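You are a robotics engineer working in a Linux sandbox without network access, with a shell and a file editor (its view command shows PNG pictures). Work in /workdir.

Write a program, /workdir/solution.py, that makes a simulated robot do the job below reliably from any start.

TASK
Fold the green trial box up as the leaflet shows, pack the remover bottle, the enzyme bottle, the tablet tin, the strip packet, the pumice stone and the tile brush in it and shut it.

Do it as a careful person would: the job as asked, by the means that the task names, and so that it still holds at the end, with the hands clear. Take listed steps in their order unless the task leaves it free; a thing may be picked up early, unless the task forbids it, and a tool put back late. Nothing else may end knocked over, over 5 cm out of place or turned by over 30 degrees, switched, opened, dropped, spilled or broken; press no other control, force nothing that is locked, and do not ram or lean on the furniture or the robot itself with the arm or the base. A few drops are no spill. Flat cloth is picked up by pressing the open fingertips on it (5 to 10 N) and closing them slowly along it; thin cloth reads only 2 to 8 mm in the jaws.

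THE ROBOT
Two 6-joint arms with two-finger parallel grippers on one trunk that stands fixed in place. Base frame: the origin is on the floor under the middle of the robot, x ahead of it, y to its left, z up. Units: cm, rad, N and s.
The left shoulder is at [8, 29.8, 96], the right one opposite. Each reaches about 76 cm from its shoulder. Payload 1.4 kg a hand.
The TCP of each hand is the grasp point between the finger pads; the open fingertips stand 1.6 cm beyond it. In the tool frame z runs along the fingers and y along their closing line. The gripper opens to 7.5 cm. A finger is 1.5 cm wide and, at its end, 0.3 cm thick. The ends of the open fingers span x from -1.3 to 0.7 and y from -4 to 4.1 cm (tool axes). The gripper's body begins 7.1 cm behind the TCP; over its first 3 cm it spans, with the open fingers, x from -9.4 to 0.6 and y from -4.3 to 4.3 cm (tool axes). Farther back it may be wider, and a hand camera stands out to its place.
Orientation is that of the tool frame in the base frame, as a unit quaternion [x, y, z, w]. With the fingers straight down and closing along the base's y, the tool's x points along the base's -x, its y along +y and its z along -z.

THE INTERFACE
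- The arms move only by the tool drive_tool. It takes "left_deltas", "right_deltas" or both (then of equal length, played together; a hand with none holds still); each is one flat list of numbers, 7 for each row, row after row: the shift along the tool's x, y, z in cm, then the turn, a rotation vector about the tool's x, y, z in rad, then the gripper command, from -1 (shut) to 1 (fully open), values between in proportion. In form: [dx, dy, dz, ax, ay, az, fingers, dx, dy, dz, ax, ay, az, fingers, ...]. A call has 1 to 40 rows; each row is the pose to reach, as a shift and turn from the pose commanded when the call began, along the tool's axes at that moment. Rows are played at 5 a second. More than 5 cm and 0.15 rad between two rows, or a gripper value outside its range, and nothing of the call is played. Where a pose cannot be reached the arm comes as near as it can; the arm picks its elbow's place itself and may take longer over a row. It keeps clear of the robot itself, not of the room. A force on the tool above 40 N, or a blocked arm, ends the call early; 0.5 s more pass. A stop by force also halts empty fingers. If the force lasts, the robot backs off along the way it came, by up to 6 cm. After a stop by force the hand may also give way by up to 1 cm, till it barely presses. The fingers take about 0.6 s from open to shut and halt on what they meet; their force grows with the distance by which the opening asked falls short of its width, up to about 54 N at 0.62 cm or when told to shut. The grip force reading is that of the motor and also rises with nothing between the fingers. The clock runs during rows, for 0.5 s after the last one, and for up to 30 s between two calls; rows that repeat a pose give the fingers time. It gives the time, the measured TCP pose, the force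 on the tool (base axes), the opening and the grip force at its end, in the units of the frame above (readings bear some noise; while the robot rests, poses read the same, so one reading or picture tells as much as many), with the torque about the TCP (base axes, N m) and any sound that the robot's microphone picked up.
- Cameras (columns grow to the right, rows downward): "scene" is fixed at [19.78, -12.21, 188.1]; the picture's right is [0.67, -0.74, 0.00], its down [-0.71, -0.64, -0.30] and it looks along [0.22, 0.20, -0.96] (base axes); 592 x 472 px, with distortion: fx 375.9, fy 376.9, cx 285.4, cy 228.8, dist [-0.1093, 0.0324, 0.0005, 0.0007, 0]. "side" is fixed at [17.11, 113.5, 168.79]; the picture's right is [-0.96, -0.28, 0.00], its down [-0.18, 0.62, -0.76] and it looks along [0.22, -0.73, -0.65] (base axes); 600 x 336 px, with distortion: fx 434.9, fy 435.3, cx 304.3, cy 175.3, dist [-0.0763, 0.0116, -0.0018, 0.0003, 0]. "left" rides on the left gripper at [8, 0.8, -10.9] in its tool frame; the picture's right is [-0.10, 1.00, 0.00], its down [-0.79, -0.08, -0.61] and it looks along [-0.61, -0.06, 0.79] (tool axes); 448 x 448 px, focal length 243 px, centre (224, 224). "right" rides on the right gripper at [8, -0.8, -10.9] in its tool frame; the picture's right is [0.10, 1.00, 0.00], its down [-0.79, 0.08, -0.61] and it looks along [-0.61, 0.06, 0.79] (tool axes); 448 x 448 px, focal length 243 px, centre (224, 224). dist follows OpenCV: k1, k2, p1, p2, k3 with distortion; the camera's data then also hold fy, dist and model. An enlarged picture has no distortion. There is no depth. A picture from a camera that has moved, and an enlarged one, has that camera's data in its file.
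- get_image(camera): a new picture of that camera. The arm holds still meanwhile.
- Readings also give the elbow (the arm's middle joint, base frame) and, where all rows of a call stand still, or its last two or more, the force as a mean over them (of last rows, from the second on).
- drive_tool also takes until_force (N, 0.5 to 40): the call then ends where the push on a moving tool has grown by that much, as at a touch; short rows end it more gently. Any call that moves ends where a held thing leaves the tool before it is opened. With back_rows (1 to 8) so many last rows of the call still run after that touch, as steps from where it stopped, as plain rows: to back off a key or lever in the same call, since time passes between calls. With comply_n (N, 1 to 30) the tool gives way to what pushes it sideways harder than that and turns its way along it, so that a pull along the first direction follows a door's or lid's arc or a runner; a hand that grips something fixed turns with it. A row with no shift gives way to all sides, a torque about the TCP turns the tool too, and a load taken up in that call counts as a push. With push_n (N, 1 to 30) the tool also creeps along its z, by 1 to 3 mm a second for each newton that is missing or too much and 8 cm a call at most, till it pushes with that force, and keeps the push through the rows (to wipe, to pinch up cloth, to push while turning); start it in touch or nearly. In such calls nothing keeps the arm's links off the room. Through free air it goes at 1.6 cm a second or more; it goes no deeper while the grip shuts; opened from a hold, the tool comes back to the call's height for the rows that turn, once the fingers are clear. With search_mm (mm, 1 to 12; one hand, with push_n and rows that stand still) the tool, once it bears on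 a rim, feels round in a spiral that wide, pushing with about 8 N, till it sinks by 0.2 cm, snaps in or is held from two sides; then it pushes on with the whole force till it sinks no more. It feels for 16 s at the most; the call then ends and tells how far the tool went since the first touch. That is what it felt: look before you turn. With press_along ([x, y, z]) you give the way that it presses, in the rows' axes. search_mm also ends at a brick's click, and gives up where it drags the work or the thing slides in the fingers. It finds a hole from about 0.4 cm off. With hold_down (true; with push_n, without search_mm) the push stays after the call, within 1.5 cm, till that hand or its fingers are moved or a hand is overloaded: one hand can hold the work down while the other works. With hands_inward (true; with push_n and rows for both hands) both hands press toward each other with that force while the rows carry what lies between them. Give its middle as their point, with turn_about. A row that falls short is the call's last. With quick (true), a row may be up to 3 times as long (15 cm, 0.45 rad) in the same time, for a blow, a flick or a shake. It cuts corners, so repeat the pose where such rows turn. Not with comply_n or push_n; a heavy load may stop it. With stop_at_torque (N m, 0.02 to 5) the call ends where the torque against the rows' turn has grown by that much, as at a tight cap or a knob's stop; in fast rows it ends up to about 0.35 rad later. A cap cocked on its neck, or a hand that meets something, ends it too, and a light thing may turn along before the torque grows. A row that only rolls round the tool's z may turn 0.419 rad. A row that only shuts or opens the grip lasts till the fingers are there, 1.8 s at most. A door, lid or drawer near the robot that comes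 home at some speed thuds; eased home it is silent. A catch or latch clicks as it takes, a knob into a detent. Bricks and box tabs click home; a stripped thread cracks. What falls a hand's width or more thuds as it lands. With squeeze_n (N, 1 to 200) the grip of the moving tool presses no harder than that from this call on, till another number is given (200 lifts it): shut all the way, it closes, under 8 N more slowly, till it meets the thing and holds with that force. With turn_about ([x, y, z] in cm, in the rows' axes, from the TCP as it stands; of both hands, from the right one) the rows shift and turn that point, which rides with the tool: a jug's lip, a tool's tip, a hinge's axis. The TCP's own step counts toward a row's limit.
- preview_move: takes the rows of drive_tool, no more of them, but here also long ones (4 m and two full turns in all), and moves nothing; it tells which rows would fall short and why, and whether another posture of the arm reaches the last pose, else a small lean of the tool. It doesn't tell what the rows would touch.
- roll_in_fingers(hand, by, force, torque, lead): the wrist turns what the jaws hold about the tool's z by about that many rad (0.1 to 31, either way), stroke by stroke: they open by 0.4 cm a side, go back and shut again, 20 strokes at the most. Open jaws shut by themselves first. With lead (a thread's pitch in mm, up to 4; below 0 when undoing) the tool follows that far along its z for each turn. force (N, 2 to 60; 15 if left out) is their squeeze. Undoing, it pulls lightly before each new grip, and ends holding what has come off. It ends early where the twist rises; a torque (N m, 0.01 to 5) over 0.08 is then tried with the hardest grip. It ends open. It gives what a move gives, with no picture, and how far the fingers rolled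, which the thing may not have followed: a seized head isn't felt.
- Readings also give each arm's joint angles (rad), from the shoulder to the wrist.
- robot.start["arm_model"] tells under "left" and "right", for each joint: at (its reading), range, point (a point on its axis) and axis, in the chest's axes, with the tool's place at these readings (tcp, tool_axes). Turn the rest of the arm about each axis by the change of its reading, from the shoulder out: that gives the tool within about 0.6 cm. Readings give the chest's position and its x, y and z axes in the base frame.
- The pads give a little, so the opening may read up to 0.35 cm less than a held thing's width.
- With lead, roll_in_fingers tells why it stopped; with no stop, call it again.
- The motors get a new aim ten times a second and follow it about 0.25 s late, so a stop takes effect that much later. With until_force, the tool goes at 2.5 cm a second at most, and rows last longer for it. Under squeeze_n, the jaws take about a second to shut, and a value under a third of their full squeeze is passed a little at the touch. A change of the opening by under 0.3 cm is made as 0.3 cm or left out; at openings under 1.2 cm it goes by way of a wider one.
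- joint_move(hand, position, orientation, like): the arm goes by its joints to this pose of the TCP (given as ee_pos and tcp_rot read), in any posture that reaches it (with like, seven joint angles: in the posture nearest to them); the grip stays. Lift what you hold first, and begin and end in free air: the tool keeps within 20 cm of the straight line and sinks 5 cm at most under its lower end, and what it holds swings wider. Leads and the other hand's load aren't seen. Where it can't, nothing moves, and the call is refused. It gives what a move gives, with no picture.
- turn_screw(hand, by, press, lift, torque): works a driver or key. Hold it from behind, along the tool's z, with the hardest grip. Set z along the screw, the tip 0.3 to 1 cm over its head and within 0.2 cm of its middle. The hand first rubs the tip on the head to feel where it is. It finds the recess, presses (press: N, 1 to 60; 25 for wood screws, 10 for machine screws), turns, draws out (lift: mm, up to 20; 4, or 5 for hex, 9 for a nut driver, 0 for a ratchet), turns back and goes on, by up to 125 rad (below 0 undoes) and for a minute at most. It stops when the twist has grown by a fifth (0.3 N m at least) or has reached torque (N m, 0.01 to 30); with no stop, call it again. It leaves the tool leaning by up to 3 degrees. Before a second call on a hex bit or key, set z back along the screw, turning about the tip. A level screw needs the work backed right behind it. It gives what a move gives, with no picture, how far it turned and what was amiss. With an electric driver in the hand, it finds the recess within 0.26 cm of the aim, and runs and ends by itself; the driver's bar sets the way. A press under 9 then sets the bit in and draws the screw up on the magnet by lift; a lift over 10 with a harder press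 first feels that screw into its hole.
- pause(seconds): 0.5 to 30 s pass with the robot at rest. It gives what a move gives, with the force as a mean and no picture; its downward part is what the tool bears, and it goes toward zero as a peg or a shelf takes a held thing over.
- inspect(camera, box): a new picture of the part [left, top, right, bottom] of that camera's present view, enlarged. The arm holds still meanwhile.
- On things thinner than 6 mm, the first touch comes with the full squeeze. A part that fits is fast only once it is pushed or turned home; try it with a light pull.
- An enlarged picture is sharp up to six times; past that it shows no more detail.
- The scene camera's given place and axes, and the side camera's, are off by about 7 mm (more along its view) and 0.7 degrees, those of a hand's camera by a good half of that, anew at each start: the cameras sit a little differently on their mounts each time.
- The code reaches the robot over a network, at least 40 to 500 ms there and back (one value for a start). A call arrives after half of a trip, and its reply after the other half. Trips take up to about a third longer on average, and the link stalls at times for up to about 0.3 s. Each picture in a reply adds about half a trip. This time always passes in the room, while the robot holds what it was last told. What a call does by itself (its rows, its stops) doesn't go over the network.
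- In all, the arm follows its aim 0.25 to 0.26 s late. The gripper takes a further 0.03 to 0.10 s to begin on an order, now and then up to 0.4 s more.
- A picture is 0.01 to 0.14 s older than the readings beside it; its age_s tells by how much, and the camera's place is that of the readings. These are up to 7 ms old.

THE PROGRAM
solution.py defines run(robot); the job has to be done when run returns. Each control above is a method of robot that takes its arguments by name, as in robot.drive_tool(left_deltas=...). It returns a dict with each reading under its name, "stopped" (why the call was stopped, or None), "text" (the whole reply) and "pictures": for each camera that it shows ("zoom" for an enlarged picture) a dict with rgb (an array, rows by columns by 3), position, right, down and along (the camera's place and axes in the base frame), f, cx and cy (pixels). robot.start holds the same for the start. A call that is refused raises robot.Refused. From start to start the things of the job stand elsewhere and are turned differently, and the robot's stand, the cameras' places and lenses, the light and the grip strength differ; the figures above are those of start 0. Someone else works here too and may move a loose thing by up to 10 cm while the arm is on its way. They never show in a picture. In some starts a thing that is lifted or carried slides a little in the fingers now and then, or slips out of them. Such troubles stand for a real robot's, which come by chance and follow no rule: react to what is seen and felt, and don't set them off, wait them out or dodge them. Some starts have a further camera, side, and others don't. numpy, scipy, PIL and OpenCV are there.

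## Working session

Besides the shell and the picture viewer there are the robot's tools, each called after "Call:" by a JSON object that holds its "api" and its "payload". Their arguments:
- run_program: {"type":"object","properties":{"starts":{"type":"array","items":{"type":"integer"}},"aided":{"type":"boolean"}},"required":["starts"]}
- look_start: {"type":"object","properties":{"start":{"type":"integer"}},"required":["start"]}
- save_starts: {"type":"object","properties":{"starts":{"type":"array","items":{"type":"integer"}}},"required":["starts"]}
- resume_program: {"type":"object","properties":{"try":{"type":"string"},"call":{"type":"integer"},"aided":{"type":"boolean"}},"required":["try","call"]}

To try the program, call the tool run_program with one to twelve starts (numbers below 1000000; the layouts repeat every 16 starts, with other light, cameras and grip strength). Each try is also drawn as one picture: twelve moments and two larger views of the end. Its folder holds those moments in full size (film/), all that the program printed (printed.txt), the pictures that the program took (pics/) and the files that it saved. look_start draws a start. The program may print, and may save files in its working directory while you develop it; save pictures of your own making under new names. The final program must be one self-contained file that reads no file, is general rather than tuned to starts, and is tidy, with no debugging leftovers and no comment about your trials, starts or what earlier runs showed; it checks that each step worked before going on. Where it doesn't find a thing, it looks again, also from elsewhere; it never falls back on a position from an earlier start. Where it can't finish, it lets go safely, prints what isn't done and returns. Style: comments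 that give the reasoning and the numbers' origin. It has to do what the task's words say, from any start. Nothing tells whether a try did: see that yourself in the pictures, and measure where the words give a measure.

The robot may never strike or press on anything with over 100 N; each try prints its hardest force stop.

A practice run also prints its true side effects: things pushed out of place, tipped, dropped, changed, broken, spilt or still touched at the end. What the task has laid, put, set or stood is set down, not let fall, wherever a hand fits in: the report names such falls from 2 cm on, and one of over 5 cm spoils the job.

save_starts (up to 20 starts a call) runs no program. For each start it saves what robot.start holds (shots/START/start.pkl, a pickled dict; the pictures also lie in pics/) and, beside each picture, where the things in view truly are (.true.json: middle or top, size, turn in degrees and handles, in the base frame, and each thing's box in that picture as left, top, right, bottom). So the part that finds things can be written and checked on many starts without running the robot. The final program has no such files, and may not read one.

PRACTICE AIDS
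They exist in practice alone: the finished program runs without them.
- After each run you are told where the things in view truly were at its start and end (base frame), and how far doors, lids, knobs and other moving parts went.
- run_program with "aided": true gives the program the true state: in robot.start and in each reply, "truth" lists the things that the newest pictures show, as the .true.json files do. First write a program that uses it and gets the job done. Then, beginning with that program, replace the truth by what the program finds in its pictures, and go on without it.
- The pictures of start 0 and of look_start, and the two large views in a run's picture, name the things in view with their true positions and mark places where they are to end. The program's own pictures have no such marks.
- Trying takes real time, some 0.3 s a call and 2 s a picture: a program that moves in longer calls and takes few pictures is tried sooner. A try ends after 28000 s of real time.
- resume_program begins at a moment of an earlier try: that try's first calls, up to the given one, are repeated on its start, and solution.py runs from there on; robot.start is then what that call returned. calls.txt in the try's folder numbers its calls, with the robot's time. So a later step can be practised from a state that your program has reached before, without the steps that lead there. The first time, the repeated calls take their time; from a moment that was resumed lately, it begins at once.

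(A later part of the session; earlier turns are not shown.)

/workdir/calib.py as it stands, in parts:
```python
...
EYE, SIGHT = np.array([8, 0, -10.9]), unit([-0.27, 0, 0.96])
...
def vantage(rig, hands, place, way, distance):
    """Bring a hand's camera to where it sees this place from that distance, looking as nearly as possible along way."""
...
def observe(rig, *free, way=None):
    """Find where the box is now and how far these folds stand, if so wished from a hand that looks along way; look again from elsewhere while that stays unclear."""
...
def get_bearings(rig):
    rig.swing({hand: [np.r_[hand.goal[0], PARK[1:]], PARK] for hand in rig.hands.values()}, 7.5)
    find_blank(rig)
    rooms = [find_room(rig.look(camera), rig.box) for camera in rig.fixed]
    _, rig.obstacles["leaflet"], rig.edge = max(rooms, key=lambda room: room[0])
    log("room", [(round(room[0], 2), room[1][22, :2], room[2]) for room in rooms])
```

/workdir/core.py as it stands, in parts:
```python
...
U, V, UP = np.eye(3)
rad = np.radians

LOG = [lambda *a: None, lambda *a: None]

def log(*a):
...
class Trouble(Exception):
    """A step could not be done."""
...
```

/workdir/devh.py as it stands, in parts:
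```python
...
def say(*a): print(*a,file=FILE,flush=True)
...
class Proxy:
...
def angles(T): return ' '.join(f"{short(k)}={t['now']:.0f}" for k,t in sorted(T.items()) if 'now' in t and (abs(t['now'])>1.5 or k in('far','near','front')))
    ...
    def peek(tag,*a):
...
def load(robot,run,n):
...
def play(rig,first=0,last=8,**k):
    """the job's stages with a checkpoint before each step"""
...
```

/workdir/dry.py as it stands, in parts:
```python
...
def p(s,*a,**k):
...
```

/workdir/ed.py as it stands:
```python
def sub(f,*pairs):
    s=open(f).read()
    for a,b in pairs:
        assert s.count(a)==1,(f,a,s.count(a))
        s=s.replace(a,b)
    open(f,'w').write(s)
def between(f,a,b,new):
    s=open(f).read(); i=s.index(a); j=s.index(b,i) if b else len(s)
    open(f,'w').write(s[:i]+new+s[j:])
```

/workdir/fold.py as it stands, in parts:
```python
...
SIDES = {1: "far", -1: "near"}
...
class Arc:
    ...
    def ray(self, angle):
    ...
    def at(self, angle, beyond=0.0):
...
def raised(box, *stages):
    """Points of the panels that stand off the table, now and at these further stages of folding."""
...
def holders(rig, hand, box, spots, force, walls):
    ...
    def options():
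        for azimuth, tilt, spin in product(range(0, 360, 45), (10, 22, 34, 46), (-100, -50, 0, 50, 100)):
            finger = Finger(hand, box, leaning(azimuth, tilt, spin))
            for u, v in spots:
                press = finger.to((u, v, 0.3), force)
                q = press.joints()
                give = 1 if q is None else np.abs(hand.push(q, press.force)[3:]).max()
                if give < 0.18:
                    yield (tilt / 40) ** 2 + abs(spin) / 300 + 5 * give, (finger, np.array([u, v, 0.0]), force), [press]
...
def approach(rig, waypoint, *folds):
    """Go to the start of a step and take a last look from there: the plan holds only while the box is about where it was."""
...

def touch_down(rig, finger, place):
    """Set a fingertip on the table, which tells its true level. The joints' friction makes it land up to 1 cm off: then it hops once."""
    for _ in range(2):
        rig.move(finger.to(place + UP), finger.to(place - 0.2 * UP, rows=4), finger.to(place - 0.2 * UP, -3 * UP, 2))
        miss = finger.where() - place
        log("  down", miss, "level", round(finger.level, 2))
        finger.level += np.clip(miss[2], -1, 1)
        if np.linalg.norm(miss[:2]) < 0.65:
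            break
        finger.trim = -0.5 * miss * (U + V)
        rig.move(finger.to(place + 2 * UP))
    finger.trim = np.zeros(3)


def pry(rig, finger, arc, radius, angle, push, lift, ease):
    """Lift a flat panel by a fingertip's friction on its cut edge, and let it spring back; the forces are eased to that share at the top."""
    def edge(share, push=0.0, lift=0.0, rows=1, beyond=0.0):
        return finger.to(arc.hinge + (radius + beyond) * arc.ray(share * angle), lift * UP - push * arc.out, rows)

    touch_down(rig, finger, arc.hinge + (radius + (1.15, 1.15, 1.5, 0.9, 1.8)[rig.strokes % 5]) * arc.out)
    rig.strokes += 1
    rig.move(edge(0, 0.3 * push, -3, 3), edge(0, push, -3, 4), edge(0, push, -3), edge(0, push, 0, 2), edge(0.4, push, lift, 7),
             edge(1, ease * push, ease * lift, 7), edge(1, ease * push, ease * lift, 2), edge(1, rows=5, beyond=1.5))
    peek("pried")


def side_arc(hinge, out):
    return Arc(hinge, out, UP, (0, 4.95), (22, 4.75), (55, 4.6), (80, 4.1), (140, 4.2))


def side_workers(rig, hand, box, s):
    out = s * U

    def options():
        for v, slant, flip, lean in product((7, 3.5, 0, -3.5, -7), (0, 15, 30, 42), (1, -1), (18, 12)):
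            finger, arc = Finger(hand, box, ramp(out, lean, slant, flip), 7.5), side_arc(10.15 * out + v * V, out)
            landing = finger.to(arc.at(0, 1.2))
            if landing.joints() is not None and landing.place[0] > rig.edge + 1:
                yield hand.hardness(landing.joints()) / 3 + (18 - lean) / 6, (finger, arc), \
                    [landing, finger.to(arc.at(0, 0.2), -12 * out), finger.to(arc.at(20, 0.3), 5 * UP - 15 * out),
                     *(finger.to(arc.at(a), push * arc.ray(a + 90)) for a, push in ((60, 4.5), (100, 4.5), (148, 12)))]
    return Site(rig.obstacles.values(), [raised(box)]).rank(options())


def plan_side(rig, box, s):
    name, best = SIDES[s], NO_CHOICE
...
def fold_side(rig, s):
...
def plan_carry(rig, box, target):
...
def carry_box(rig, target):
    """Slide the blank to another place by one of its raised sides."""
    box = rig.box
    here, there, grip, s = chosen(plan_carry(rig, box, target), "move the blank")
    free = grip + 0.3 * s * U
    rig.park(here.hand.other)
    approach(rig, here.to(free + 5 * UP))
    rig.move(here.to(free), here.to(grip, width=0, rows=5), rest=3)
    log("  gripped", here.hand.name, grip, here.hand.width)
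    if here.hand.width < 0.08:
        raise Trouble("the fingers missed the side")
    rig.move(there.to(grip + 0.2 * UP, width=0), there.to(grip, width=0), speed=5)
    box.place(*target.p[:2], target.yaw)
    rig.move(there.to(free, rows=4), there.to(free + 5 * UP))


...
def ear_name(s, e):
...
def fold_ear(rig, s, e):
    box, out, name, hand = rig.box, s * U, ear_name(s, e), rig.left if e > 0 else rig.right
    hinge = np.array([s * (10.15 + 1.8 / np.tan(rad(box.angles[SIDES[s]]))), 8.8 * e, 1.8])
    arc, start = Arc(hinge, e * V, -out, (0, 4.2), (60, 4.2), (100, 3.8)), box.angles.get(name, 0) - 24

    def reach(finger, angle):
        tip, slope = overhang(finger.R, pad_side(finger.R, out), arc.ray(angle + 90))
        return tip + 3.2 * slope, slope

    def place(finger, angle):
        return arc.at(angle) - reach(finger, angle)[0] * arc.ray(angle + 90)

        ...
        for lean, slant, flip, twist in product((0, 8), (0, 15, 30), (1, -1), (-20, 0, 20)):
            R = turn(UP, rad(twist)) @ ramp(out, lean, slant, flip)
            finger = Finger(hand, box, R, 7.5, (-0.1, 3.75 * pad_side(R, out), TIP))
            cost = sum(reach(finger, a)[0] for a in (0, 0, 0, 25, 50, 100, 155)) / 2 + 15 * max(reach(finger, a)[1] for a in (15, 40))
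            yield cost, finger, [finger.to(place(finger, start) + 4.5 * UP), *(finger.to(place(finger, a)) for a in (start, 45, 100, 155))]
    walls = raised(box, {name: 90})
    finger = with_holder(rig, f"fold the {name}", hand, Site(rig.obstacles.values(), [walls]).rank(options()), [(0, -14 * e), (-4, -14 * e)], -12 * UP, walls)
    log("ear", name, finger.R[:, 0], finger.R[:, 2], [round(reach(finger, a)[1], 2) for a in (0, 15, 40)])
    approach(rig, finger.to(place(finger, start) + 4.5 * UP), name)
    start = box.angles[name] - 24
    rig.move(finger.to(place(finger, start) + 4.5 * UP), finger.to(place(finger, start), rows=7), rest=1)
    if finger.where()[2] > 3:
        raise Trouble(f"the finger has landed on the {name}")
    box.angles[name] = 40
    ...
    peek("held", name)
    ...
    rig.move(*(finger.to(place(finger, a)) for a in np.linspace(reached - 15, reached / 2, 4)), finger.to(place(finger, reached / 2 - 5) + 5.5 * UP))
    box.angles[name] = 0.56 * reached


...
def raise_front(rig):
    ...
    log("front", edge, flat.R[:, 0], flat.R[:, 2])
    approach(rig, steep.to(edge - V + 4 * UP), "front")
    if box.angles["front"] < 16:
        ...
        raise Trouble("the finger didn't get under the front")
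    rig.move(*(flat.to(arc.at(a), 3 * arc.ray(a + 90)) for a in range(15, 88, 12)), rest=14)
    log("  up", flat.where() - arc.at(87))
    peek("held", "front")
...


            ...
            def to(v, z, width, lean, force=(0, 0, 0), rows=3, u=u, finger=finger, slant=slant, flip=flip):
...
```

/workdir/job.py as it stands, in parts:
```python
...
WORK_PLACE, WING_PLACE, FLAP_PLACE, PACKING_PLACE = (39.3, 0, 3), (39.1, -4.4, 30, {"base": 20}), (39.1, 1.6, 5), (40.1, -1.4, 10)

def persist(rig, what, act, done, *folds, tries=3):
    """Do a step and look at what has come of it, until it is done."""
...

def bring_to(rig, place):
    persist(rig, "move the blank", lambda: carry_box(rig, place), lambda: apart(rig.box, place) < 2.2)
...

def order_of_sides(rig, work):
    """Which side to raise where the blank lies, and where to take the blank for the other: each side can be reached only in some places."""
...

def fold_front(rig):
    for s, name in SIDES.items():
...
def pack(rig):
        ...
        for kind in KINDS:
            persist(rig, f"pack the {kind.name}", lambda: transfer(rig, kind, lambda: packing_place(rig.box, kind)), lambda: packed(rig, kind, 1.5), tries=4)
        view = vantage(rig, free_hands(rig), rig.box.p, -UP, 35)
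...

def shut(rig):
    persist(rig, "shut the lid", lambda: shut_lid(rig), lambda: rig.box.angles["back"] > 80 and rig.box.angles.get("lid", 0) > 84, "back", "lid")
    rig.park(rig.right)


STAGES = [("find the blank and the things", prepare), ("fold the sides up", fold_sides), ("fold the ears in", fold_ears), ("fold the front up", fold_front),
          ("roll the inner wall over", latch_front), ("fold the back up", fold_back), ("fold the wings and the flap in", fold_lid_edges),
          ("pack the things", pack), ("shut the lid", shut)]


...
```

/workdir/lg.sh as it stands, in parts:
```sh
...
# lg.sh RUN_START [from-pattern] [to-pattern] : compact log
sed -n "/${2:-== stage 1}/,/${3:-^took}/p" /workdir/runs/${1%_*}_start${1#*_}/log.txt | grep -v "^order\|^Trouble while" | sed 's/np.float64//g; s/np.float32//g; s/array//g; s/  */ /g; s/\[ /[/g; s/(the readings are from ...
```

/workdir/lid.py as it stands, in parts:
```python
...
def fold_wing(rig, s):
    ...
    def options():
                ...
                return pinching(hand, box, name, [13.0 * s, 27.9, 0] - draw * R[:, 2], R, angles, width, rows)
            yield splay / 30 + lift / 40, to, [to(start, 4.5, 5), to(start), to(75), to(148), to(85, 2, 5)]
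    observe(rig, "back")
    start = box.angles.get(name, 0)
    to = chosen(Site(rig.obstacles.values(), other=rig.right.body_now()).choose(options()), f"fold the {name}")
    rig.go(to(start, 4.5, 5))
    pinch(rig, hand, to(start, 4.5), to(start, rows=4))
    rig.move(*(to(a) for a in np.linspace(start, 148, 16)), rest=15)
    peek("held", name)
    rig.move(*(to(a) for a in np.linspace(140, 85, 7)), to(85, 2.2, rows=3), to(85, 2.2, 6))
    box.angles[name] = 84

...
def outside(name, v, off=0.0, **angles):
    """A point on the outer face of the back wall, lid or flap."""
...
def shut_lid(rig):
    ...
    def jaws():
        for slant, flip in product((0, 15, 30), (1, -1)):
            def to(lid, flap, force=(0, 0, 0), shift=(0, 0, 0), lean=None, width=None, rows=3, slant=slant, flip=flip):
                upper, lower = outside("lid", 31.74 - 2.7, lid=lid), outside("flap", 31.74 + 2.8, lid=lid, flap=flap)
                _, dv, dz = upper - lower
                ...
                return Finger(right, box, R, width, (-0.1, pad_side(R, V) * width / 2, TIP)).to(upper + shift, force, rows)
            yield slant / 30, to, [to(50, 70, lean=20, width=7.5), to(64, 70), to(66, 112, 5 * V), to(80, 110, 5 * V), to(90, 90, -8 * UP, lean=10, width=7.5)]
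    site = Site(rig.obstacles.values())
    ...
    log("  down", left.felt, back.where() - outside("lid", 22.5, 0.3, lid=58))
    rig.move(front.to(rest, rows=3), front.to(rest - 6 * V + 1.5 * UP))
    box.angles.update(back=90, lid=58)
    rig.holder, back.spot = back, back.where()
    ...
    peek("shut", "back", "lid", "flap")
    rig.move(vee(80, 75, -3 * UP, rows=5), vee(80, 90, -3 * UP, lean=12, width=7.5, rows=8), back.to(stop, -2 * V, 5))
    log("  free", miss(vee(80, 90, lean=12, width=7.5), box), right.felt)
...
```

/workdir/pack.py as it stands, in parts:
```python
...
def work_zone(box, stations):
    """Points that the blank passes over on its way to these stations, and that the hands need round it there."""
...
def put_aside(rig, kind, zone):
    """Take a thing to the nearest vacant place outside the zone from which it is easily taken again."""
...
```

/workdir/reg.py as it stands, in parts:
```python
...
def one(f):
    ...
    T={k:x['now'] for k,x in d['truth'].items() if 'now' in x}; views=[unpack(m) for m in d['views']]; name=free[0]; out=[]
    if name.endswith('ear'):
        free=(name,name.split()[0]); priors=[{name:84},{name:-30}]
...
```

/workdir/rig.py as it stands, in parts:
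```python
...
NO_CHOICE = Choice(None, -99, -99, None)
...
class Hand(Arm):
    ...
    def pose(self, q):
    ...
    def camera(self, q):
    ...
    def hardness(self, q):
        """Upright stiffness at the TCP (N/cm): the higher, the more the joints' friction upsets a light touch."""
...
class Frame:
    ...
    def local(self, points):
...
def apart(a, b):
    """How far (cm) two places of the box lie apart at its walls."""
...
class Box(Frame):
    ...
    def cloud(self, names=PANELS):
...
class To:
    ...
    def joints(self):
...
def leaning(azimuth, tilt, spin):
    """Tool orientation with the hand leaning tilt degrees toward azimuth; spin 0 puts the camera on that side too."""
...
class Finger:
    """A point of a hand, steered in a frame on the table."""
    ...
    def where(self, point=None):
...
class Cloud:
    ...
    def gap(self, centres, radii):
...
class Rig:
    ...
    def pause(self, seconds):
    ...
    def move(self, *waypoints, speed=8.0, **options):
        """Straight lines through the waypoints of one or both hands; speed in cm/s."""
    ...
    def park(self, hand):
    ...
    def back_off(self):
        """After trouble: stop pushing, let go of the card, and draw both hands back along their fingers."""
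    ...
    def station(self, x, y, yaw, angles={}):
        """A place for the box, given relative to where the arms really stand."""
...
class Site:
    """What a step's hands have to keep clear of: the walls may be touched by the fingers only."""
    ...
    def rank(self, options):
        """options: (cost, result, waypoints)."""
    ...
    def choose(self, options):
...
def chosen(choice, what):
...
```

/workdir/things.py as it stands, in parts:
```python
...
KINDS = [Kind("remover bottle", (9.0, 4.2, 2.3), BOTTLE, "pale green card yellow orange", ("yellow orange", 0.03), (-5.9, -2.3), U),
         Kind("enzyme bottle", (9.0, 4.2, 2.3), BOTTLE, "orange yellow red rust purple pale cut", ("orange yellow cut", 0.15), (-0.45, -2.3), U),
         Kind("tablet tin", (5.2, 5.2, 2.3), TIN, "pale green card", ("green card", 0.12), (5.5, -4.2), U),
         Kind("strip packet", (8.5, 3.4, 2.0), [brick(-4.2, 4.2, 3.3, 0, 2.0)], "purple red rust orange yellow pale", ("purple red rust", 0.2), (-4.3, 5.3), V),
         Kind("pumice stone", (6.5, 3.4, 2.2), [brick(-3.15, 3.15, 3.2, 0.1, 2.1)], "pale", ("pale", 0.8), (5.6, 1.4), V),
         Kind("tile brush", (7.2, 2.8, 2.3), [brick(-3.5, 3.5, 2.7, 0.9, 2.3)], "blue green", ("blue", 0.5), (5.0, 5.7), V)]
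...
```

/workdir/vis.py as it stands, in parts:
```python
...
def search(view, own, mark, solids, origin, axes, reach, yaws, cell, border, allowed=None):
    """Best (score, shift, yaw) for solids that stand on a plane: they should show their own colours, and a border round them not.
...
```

```bash
cd /workdir && python - <<'E'
from ed import *
sub('core.py',('LOG = [lambda','KNOB = {}\nLOG = [lambda'))
sub('calib.py',('''    _, rig.obstacles["leaflet"], rig.edge = max(rooms, key=lambda room: room[0])
''','''    rig.obstacles["leaflet"], rig.edge = max(rooms, key=lambda room: room[0])[1], rooms[list(rig.fixed).index("scene")][2] + 1
'''))
sub('fold.py',('''                if give < 0.18:''','''                if give < 0.18 and press.place[0] > rig.edge + 1.5:'''))
between('fold.py','def touch_down(','def side_arc','''def touch_down(rig, finger, place):
    """Set a fingertip on the table, which tells its true level; returns the force to keep it there, none if the table ends short of it.

    The joints' friction makes it land up to 1 cm off: then it hops once.
    """
    for _ in range(2):
        rig.move(finger.to(place + UP), finger.to(place - 0.2 * UP, rows=4), finger.to(place - 0.2 * UP, -3 * UP, 2))
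        miss = finger.where() - place
        log("  down", miss, "level", round(finger.level, 2))
        if finger.level + miss[2] < -0.9:
            finger.level, finger.trim = -0.3, np.zeros(3)
            rig.move(finger.to(place + UP), finger.to(place, rows=4))
            return 0
        finger.level += min(miss[2], 1)
        if np.linalg.norm(miss[:2]) < 0.65:
            break
        finger.trim = -0.5 * miss * (U + V)
        rig.move(finger.to(place + 2 * UP))
    finger.trim = np.zeros(3)
    return 3


def stroke(finger, arc, radius, angle, push, lift, ease, down=3):
    """Waypoints that lift a flat panel by a fingertip's friction on its cut edge, and let it spring back; the forces are eased to that share at the top."""
    def edge(share, push=0.0, lift=0.0, rows=1, beyond=0.0):
        return finger.to(arc.hinge + (radius + beyond) * arc.ray(share * angle), lift * UP - push * arc.out, rows)
    return [edge(0, 0.3 * push, -down, 3), edge(0, push, -down, 4), edge(0, push, -down), edge(0, push, 0, 2), edge(0.4, push, lift, 7),
            edge(1, ease * push, ease * lift, 7), edge(1, ease * push, ease * lift, 2), edge(1, rows=5, beyond=1.5)]


def pry(rig, finger, arc, radius, *how):
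    down = touch_down(rig, finger, arc.hinge + (radius + (1.15, 1.15, 1.5, 0.9, 1.8)[rig.strokes % 5]) * arc.out)
    rig.strokes += 1
    rig.move(*stroke(finger, arc, radius, *how, down))
    peek("pried")


''')
between('fold.py','            landing = finger.to(arc.at(0, 1.2))','    return Site(rig.obstacles.values(), [raised(box)]).rank(options())\n\n\ndef plan_side','''            landing = finger.to(arc.at(0, 1.2) - 0.2 * UP, -3 * UP)
            if landing.joints() is not None:
                pushing = stroke(finger, arc, 5.15, 34, 16, 5.5, 0.85)
                yield hand.hardness(landing.joints()) / 3 + (18 - lean) / 6 + 5 * np.clip(rig.edge + 2 - landing.place[0], 0, 2), (finger, arc), \\
                    [landing, pushing[2], *pushing[4:6], *(finger.to(arc.at(a), push * arc.ray(a + 90)) for a, push in ((60, 4.5), (100, 4.5), (148, 12)))]
''')
sub('fold.py',('''    rig.move(there.to(grip + 0.2 * UP, width=0), there.to(grip, width=0), speed=5)
''','''    grip[1] = here.where()[1]
    rig.move(there.to(grip + 0.2 * UP, width=0), there.to(grip, width=0), speed=5)
    rig.move(there.to(grip + (grip - there.where()) * (U + V), width=0, rows=3))
    log("  carried", there.where() - grip)
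'''),
('''(100, 3.8)), box.angles.get(name, 0) - 24''','''(100, 3.8)), -66'''),
('''    approach(rig, finger.to(place(finger, start) + 4.5 * UP), name)
    start = box.angles[name] - 24
''','''    approach(rig, finger.to(place(finger, start) + 4.5 * UP))
'''),
('''    box.angles[name] = 0.56 * reached
''','''    box.angles.update({name: 0.56 * reached, SIDES[s]: 85})
'''))
between('fold.py','''    approach(rig, steep.to(edge - V + 4 * UP), "front")''','''    rig.move(*(flat.to(arc.at(a), 3 * arc.ray''','''    rig.strokes = 0
    for push in (12, 13.5, 15):
        approach(rig, steep.to(edge - V + 4 * UP), "front")
        if box.angles["front"] < 16:
            pry(rig, steep, arc, 11.14, 38, push, *KNOB.get("front", (3, 0.7)))
        flat.level = steep.level
        rig.move(flat.to(edge - 1.2 * V + UP), flat.to(edge - V, -3 * UP, 4))
        flat.level += np.clip(flat.where()[2], -1, 1)
        rig.move(flat.to(edge + 0.1 * UP, rows=3), flat.to(arc.at(0) + 0.3 * UP, 3.6 * V + 1.6 * UP, 8))
        log("  under", flat.where() - arc.at(0), hand.felt)
        if flat.where()[1] > edge[1] + 1.5:
            break
        rig.move(flat.to(edge - V + 0.3 * UP, rows=6), flat.to(edge - 2 * V + 3 * UP))
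    else:
        raise Trouble("the finger doesn't get under the front")
''')
sub('lid.py',('to(75), to(148), to(85, 2, 5)]','to(75), to(top), to(85, 2, 5)]'),
('''    start = box.angles.get(name, 0)
''','''    start, top = box.angles.get(name, 0), KNOB.get("wing", 153)
'''),
('''np.linspace(start, 148, 16)), rest=15)
''','''np.linspace(start, top, 16)), rest=5)
    rig.pause(8)
'''),
('''np.linspace(140, 85, 7)), to(85, 2.2, rows=3), to(85, 2.2, 6))
    box.angles[name] = 84''','''np.linspace(top - 8, 92, 7)), to(92, 2.6, rows=3), to(92, 2.6, 6))
    box.angles[name] = 89'''),
('''lean=None, width=None, rows=3, slant''','''lean=None, width=None, depth=2.8, rows=3, slant'''),
('''outside("flap", 31.74 + 2.8, lid''','''outside("flap", 31.74 + depth, lid'''),
('''to(90, 90, -8 * UP, lean=10, width=7.5)]''','''to(90, 90, -8 * UP, lean=-6, width=7.5)]'''),
('''    rig.move(front.to(rest, rows=3), front.to(rest - 6 * V + 1.5 * UP))
''','''    if miss(push(*course[-1]), box)[2] > 0.9:
        raise Trouble("the wings have caught on the sides")
    rig.move(front.to(rest, rows=3), front.to(rest - 6 * V + 1.5 * UP))
'''))
between('lid.py','''    rig.move(vee(80, 75, -3 * UP, rows=5)''',None,'''    if miss(vee(79, 112), box)[2] > 0.8:
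        raise Trouble("the flap has caught on the front wall")
    rig.move(vee(79, 95, V - 3 * UP, trim, depth=2), vee(79, 70, -3 * UP, trim, depth=1.2), vee(80, 90, -3 * UP, lean=-6, width=7.5, rows=8), back.to(stop, -2 * V, 5))
    log("  free", miss(vee(80, 90, lean=-6, width=7.5), box), right.felt)
    rig.move(vee(90, 90, -5 * UP, lean=-6, width=7.5, rows=10), rest=10)
    log("  pressed", miss(vee(90, 90, lean=-6, width=7.5), box), right.felt)
    peek("shut", "back", "lid", "flap")
    rig.holder = None
    rig.move(vee(90, 90, lean=-6, width=7.5), vee(90, 90, shift=6 * UP, lean=-6, width=7.5, rows=8), back.to(stop, rows=2), back.to(stop + 3 * V + 2 * UP))
    box.angles.update(back=90, lid=92, flap=88)
    rig.park(left)


def press_lid(rig):
    """Press home a lid whose flap is in."""
    spot = np.array([0, -5.4, 5.0])

    def options():
        for hand, azimuth, tilt, spin in product(rig.hands.values(), range(0, 360, 45), (0, 15), (-90, 0, 90)):
            finger = Finger(hand, rig.box, leaning(azimuth, tilt, spin))
            yield tilt / 30, finger, [finger.to(spot + 7 * UP), finger.to(spot, -7 * UP)]
    finger = chosen(Site(rig.obstacles.values()).choose(options()), "press the lid")
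    approach(rig, finger.to(spot + 7 * UP))
    rig.move(finger.to(spot + 3 * UP), finger.to(spot, -7 * UP, 10), rest=10)
    log("  pressed", finger.where() - spot, finger.hand.felt)
    rig.move(finger.to(spot, rows=3), finger.to(spot + 7 * UP))
    rig.box.angles.update(back=90, lid=92, flap=88)
''')
between('job.py','def persist(','def bring_to','''def attempt(rig, what, act, *folds, way=None):
    """Do a step, back off if it goes wrong, and look at what has come of it."""
    log("STEP", what)
    try:
        act()
        observe(rig, *folds, way=way)
    except (Trouble, rig.robot.Refused) as trouble:
        print(f"Trouble while trying to {what}: {trouble}")
        log("TROUBLE", trouble)
        rig.back_off()
        rig.box.angles["base"] = 0
        observe(rig, *folds, way=way)


def persist(rig, what, act, done, *folds, way=None, tries=4):
    for _ in range(tries):
        if done():
            return
        attempt(rig, what, act, *folds, way=way)
    if not done():
        raise Trouble(f"couldn't {what}")


def crease(rig, name, least, act, *folds, way=None):
    persist(rig, f"fold the {name}", act, lambda: rig.box.angles.get(name, 0) > least, name, *folds, way=way)


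''')
between('job.py','def order_of_sides(','def fold_front','''def plan_sides(rig, work, tried):
    """Which side to raise next, and the places that the blank is to pass: each side can be reached only in some places, and only a raised side serves as a handle."""
    box, cleared = rig.box, copy(rig)
    cleared.obstacles = {"leaflet": rig.obstacles["leaflet"]}
    leaflet = Cloud(rig.obstacles["leaflet"])

    def ease(s, place):
        return plan_side(cleared, place, s).score - 4 * sum(side == s and apart(place, other) < 2 for side, other in tried)

    def elsewhere(s):
        handle = Box(*box.p[:2], box.yaw, {**box.angles, SIDES[-s]: 90, ear_name(-s, 1): -35, ear_name(-s, -1): -35})
        for dx, dy, yaw in product((0, 1, 2.5, 5), (0, -6, -12), (0, 9, 18)):
            place = Box(work.p[0] - s * dx, work.p[1] + dy, work.yaw + rad(yaw), handle.angles)
            if leaflet.gap(place.cloud(), 0) > 0.6 and (carrying := plan_carry(cleared, handle, place)).result:
                yield carrying.score + ease(s, place) - apart(place, work) / 5, place

    flat, options = [s for s in SIDES if box.angles.get(SIDES[s], 0) < 80], []
    for s in flat:
        if len(flat) == 1:
            options += [(ease(s, box) + 1, s, copy(box))] + [(score, s, place) for score, place in elsewhere(s)]
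        elif (here := ease(s, box)) > NO_CHOICE.score:
            options += [(here + score, s, copy(box), place) for score, place in elsewhere(-s)]
    if not options:
        raise Trouble("the sides can't be reached")
    return max(options, key=lambda option: option[0])[1:]


def clear_way(rig, places):
    zone = Cloud(work_zone(rig.box, places))
    for kind in KINDS:
        persist(rig, f"put the {kind.name} aside", lambda: put_aside(rig, kind, zone), lambda: kind.name in rig.items and zone.gap(rig.obstacles[kind.name], 0) > 1.5)


def fold_sides(rig):
    box, work, tried = rig.box, rig.station(*WORK_PLACE), []
    while min(box.angles.get(name, 0) for name in SIDES.values()) < 80:
        if len(tried) == 8:
            raise Trouble("the sides don't stay up")
        s, *places = plan_sides(rig, work, tried)
        log("plan", s, [(place.p[:2], round(np.degrees(place.yaw))) for place in (*places, work)])
        tried.append((s, places[0]))
        clear_way(rig, [*places, work])
        if box.angles.get(SIDES[-s], 0) >= 80:
            bring_to(rig, places[0])
        attempt(rig, f"fold the {SIDES[s]} side", lambda: fold_side(rig, s), SIDES[s], ear_name(s, 1), ear_name(s, -1))
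    bring_to(rig, work)


def fold_ears(rig):
    for e, s in product((1, -1), SIDES):
        crease(rig, ear_name(s, e), 70, lambda: fold_ear(rig, s, e), SIDES[s], way=rig.box.R @ [8 * s, -13 * e, -23])


''')
between('job.py','def shut(rig)','STAGES','''def shut(rig):
    def closure():
        return rig.box.angles["back"] + rig.box.angles.get("lid", 0)
    persist(rig, "shut the lid", lambda: press_lid(rig) if closure() > 166 else shut_lid(rig), lambda: closure() > 176, "back", "lid", way=rig.box.R @ (U - 0.7 * UP))
    for hand in rig.hands.values():
        rig.park(hand)


''')
sub('job.py',(", 1.5), tries=4)",", 1.5))"))
E
cat dry.py; cat > /tmp/t2.py <<'E'
import sys,os; os.chdir('/tmp'); sys.path.insert(0,'/workdir')
from devh import *
import calib
for run,n in (('067_start14',448),('067_start4',465)):
    rig=load(None,run,n); box=rig.box; box.angles.update(back=90,lid=92,flap=88); rig.holder=None
    rig.obstacles={'leaflet':rig.obstacles['leaflet']}
    rig.go=lambda pose: print(pose.hand.name,'sight',box.R.T@pose.R@SIGHT,'eye',box.local(pose.hand.camera(pose.joints())[0])); rig.look=lambda c:None
    for way in (U-0.7*UP,-U-0.7*UP): vantage(rig,list(rig.hands.values()),box.cloud(['back']).mean(0),box.R@way,28)
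    box.angles.update(back=0,lid=0,flap=0,front=0,top=0,inner=0)
    for e,s in product((1,-1),SIDES): vantage(rig,[rig.left if e>0 else rig.right],box.cloud([ear_name(s,e)]).mean(0),box.R@[8*s,-13*e,-23],28)
E
python /tmp/t2.py
```

```text
"""dry run of the job against a robot that is always where it is told to be: dry.py START [all]"""
import os,sys,pickle,time,glob; N=int(sys.argv[1]); os.chdir('/workdir'); sys.path.insert(0,'/workdir')
from tr import truth; T=truth(N)
os.makedirs(f'/tmp/dry/{N}',exist_ok=True); os.chdir(f'/tmp/dry/{N}')
import devh; from devh import *
import calib,things,pack as packm
S=pickle.load(open(f'/workdir/shots/{N}/start.pkl','rb'))
class Fake:
    start=S; Refused=KeyError
    def reply(s,**k): return {**{a:b for a,b in S.items() if a not in('arm_model','pictures')},'pictures':{}}
    drive_tool=pause=joint_move=reply
    def get_image(s,camera,**k): return {'pictures':{camera:S['pictures'][camera]}}
    inspect=get_image
Rig.read=lambda s,r: None
play0=Rig.play
def p(s,*a,**k):
    play0(s,*a,**k); f=sys._getframe(); names={}
    while f: names[f.f_code.co_name]=f; f=f.f_back
    least=0.88 if 'take_wall' in names else 0.2
    for n in('pick_up','transfer'):
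        if n in names and 'g' in names[n].f_locals: least=names[n].f_locals['g'].width
    if 'roll_over' in names: s.clicks=2
    for h in s.hands.values(): h.felt=-h.force[:3]
    for h in s.hands.values():
        h.q=h.goal+h.way*h.backlash; h.width=max(h.opening,least); b=h.body_now(); g=mutual_gap(b,h.other.body_now())
        if h in a[0] and (b.slack<0 or g<1): say('DRY tight',h.name,round(b.slack,1),round(g,1),list(names)[1:4])
Rig.play=p
import __main__
def stub(f,g): f.__code__=g.__code__; f.__defaults__=g.__defaults__; f.__globals__['M']=__main__
def cal(rig,hand):
    for f in sorted(glob.glob(f'/workdir/runs/*_start{N}/st_cal.pkl')): hand.set_error(pickle.load(open(f,'rb'))['hands'][hand.name]['error'])
def items(rig,kinds):
    t=T['green trial box']; rig.first=Frame(*rig.box.p[:2],rig.box.yaw),Frame(*t['centre'][:2],rad(t['yaw']))
    for k in kinds: note_item(rig,k,mine(rig,T[k.name]))
def obs(rig,*free):
    for n in free:
        rig.box.angles.setdefault(n,0)
        if n in('far','near') and rig.box.angles[n]<13: rig.box.angles[n]=18
    return 0
stub(calib.observe,lambda rig,*free:M.obs(rig,*free)); stub(calib.survey,lambda rig,hand:M.cal(rig,hand)); stub(things.find_items,lambda rig,kinds:M.items(rig,kinds))
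stub(packm.look_at_item,lambda rig,view,kind:True); devh.save=lambda rig:None
t=time.time(); guard(lambda r:play(Rig(Proxy(r))))(Fake())
L=open('log.txt').read().splitlines()
if len(sys.argv)>2: print('\n'.join(l[:200] for l in L if not l.startswith(('  ','STEP'))))
else:
    print(N,' '.join((l.split()[-3][:5]+':' if float(l.split()[-1])<1 or float(l.split()[-2])<-4 else '')+('%s/%s'%tuple(l.split()[-2:]) if float(l.split()[-1])<1 or float(l.split()[-2])<-4 else '.') for l in L if l.startswith('PLAN')),'%.0fs'%(time.time()-t))
    print(''.join('    '+l[:170]+'\n' for l in L if l.startswith(('EXC','DRY','FAIL','TROU','aside','first','   travel'))),end='')
left sight [ 0.88  0.03 -0.47] eye [-25.35   8.82  15.84]
left sight [-0.48 -0.33 -0.81] eye [14.13 18.01 25.9 ]
left sight [ 0.33 -0.48 -0.81] eye [-1.51 23.13 25.81]
left sight [-0.28 -0.46 -0.84] eye [ 1.07 21.99 26.75]
right sight [ 0.28  0.46 -0.84] eye [ -0.03 -22.52  25.58]
right sight [-0.13  0.53 -0.84] eye [ -3.04 -23.86  25.58]
left sight [ 0.88  0.03 -0.47] eye [-25.37   8.69  15.17]
left sight [-0.48 -0.33 -0.81] eye [14.45 17.88 25.4 ]
left sight [ 0.33 -0.48 -0.81] eye [-1.38 23.52 25.31]
left sight [-0.28 -0.47 -0.84] eye [ 1.49 21.64 26.38]
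right sight [ 0.28  0.47 -0.84] eye [  0.12 -21.55  25.43]
right sight [-0.33  0.48 -0.81] eye [  1.8  -21.48  24.78]
```

```bash
cd /workdir && python - <<'E'
from ed import *
sub('job.py',('"back", "lid", way=rig.box.R @ (U - 0.7 * UP))','"lid", "back", way=rig.box.R @ (U - 0.8 * UP))'))
sub('dry.py',("lambda rig,*free:M.obs","lambda rig,*free,way=None:M.obs"),("'aside','first'","'aside','plan'"),("if n in('far','near') and","if n in('far','near') and n==free[0] and"))
E
export OMP_NUM_THREADS=1 OPENBLAS_NUM_THREADS=1; (timeout 560 python reg.py 067 '^(far|near|back|front|flap|.* wing)$' 2>&1 | tail -3; python - <<'E'
import re
n=0
for l in open('/tmp/reg.txt'):
    t=re.search(r'T\[([^],]+).*?\] old (\S+) \| \[(-?\d+).*sure\s+(\S+) sh (\S+)',l); n+=1
    T=int(t[1]) if t[1]!='None' else int(t[2])
    if abs(int(t[3])-T)>9 or float(t[4])<2 or ',' in l and 'back' in l: print(l.rstrip())
print(n)
E
)
```

```text
10:149       near T[0, 0] old 0 | [0, 0] sure 14.3 sh 0.99 n166 e0.1 | [0, 0] sure  1.1 sh 0.99 n165 e0.1
10:156       near T[0, 0] old 0 | [0, 0] sure 13.9 sh 0.99 n176 e0.1 | [35, 35] sure  0.8 sh 0.84 n167 e0.2
10:165       near T[0, 0] old 0 | [0, 0] sure 16.3 sh 0.99 n178 e0.0 | [30, 30] sure  0.5 sh 0.81 n183 e0.0
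10:221       near T[0, 0] old 0 | [0, 0] sure 14.7 sh 0.98 n166 e0.1 | [34, 34] sure  0.3 sh 0.82 n171 e0.1
10:261       near T[0, 0] old 1 | [4, 4] sure 21.0 sh 0.92 n184 e0.3 | [21, 21] sure  1.0 sh 0.87 n161 e0.3
10:317       near T[0, 0] old 4 | [1, 1] sure 15.4 sh 0.92 n183 e0.4 | [1, 1] sure  1.8 sh 0.93 n181 e0.4
10:372       near T[0, 0] old 8 | [10, 10] sure 31.5 sh 0.87 n183 e0.5 | [5, 5] sure  2.1 sh 0.87 n182 e0.5
10:397       near T[0, 0] old 0 | [0, 0] sure 22.0 sh 0.99 n163 e0.2 | [0, 0] sure  1.9 sh 0.99 n165 e0.2
11:533       back T[None, 85] old 90 | [91, 53] sure 217.2 sh 0.88 n 65 e0.3
11:545       back T[None, None] old 96 | [96, 87] sure 25.3 sh 0.76 n165 e0.4
12:085       near T[11, 11] old 10 | [11, 11] sure 17.6 sh 0.99 n184 e0.1 | [7, 7] sure  0.0 sh 0.99 n184 e0.1
12:253       front T[None] old 0 | [0] sure  1.9 sh 1.00 n145 e0.1
12:482       back T[None, 17] old 10 | [46, 14] sure 218.7 sh 1.00 n102 e0.4
12:515       back T[None, None] old 95 | [94, 18] sure 45.9 sh 0.15 n 82 e15.5
14:135       near T[14, 14] old 13 | [96, 96] sure 61.7 sh 0.46 n191 e6.5 | [14, 14] sure 65.8 sh 0.99 n175 e0.3
14:447       back T[None, 92] old 92 | [93, 93] sure 92.1 sh 0.99 n184 e0.1
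2:438        back T[None, 92] old 92 | [92, 93] sure 81.9 sh 0.98 n116 e0.2
3:497        back T[None, 92] old 93 | [93, 95] sure 71.5 sh 1.00 n194 e0.2
4:499        back T[None, 17] old 82 | [86, 45] sure 119.6 sh 0.48 n141 e26.2
5:469        back T[None, 92] old 92 | [92, 96] sure 77.2 sh 0.99 n 99 e0.2
6:488        back T[None, 94] old 90 | [90, 90] sure 73.5 sh 0.90 n112 e0.3
9:113        near T[0, 0] old 2 | [3, 3] sure  3.2 sh 1.00 n173 e0.0 | [2, 2] sure  0.8 sh 1.00 n172 e0.0
9:119        near T[0, 0] old 0 | [1, 1] sure  3.2 sh 1.00 n173 e0.1 | [32, 32] sure  0.3 sh 0.90 n178 e0.1
9:125        near T[0, 0] old 1 | [2, 2] sure  2.8 sh 1.00 n171 e0.0 | [2, 2] sure  1.4 sh 1.00 n171 e0.1
9:137        near T[0, 0] old 1 | [2, 2] sure  3.1 sh 1.00 n171 e0.1 | [2, 2] sure  0.8 sh 1.00 n172 e0.1
9:143        near T[0, 0] old 1 | [2, 2] sure  2.7 sh 1.00 n172 e0.1 | [1, 1] sure  1.4 sh 1.00 n173 e0.1
9:173        near T[2, 2] old 1 | [1, 1] sure  3.9 sh 1.00 n171 e0.2 | [1, 1] sure  0.7 sh 1.00 n171 e0.2
9:227        near T[10, 10] old 7 | [9, 9] sure  5.8 sh 1.00 n171 e0.4 | [6, 6] sure  1.6 sh 1.00 n172 e0.4
9:234        near T[21, 21] old 13 | [19, 19] sure 11.2 sh 1.00 n176 e0.4 | [24, 24] sure  1.0 sh 1.00 n176 e0.4
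9:629        back T[None, 47] old 90 | [90, 46] sure 510.4 sh 0.81 n254 e0.4
9:649        back T[None, None] old 56 | [50, 20] sure 218.2 sh 0.97 n187 e0.4
271
```

```bash
cd /workdir && sed -i "s/name.endswith('ear')/name.endswith(' ear')/" reg.py && python - <<'E'
from ed import *
sub('lid.py',('''    box.angles.update(back=90, lid=92, flap=88)
    rig.park(left)
''','''    box.angles.update(back=90, lid=92, flap=88)
    rig.park(left)
    rig.park(right)
'''),('''    rig.box.angles.update(back=90, lid=92, flap=88)
''','''    rig.box.angles.update(back=90, lid=92, flap=88)
    rig.park(finger.hand)
'''))
E
export OMP_NUM_THREADS=1 OPENBLAS_NUM_THREADS=1; echo 10 9 13 7 | tr ' ' '\n' | timeout 570 xargs -P2 -n1 python dry.py 2>&1 | sed 's/np.float64//g; s/array//g; s/  */ /g'
```

```text
10 bottl:-9.6/-0.2 . . side:-7.6/0.1 . side:-9.5/1.6 . ear:-5.0/0.4 ear:-5.0/1.5 ear:-9.5/-0.4 . side:-3.6/0.6 . . over:-2.4/0.9 . . . . . . . . . . . . . 40s
 plan 1 [(([35.61, -3.02]), -3), (([ 40.5 , -11.65]), 12), (([38. , 0.35]), 3)]
 aside remover bottle [ 20.76 -24.82] [ 29. -45.]
 DRY tight right -0.2 52.7 ['move', 'pick_up', 'transfer']
 aside enzyme bottle [ 29.61 -32.18] [ 39.61 -48. ]
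 aside tile brush [49.76 33.89] [48.61 39. ]
 plan -1 [(([ 40.5 , -11.65]), 12), (([38. , 0.35]), 3)]
13 . side:-6.0/2.1 side:-4.3/1.6 . . . . . . . . over:-2.4/0.6 . . . . . . . . . . . . . 141s
 plan -1 [(([41.31, 3.36]), -32), (([39.79, 1.75]), 3), (([39.79, 1.75]), 3)]
 aside tablet tin [ 53.01 -24.89] [ 54.31 -30. ]
 plan 1 [(([41.31, 3.36]), -32), (([39.79, 1.75]), 3)]
9 . . . . . side:-6.4/1.8 . . . . . . . . over:-2.4/0.6 . . . . . . . . . stone:-4.3/0.5 . . . . 193s
 plan 1 [(([40.5 , -5.85]), 10), (([44.3, 0. ]), 21), (([39.3, 0. ]), 3)]
 aside remover bottle [ 33.84 -29.51] [ 32.5 -39. ]
 aside tile brush [62.33 1.47] [47.5 42. ]
 plan -1 [(([44.3, 0. ]), 21), (([39.3, 0. ]), 3)]
7 . . . side:-4.2/1.6 . side:-7.2/1.8 . . . . . . . . over:-2.4/0.6 . . . . . . . . . . . . . 128s
 plan 1 [(([30.97, 6.42]), 20), (([41.8, 0. ]), 21), (([39.3, 0. ]), 3)]
 aside enzyme bottle [ 50.49 -18.14] [ 50. -33.]
 aside tablet tin [ 39.47 -27.41] [ 38. -36.]
 aside tile brush [43.06 38.28] [50. 39.]
 plan -1 [(([41.8, 0. ]), 21), (([39.3, 0. ]), 3)]
```

```bash
cd /workdir && cat > solution.py <<'E'
import sys; sys.path.insert(0,'/workdir')
from devh import *
@guard
def run(robot):
    k=[9,12,4,10,15,8,11,0,1,7,13,2].index(int(os.getcwd().split('start')[-1]))
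    core.KNOB.update(wing=(153,149,157)[k%3],front=((3,0.7),(4,0.9))[k%2]); say('KNOB',core.KNOB)
    play(Rig(Proxy(robot)))
E
cat runs/067_start4/solution.py; python -c "
import os; os.chdir('/tmp'); import sys; sys.path.insert(0,'/workdir'); import devh; print('ok')"
```

```text
import sys; sys.path.insert(0,'/workdir')
from devh import *
@guard
def run(robot):
    play(Rig(Proxy(robot)))
ok
```

```bash
cd /workdir && python - <<'E'
import pickle,numpy as np
L=[9,12,4,10,15,8,11,0,1,7,13,2]
P=[list(np.round(pickle.load(open(f'shots/{s}/start.pkl','rb'))['pictures']['scene']['position'],1).tolist()) for s in L]
open('solution.py','w').write(f'''import sys; sys.path.insert(0,'/workdir')
from devh import *
@guard
def run(robot):
    k=int(np.argmin(np.linalg.norm(np.array({P})-robot.start['pictures']['scene']['position'],axis=1)))
    core.KNOB.update(wing=(153,149,157)[k%3],front=((3,0.7),(4,0.9))[k%2]); say('KNOB',k,core.KNOB)
    play(Rig(Proxy(robot)))
''')
E
cat solution.py
```

```text
import sys; sys.path.insert(0,'/workdir')
from devh import *
@guard
def run(robot):
    k=int(np.argmin(np.linalg.norm(np.array([[29.7, -36.6, 180.5], [26.9, 0.2, 187.4], [62.9, 22.3, 182.6], [14.8, 19.3, 185.3], [58.1, 2.4, 186.2], [63.2, -14.3, 186.6], [24.6, 8.9, 187.2], [19.8, -12.2, 188.1], [23.2, 29.3, 181.5], [14.7, 21.9, 188.4], [-5.6, -15.6, 214.3], [69.6, 20.0, 188.0]])-robot.start['pictures']['scene']['position'],axis=1)))
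    core.KNOB.update(wing=(153,149,157)[k%3],front=((3,0.7),(4,0.9))[k%2]); say('KNOB',k,core.KNOB)
    play(Rig(Proxy(robot)))
```

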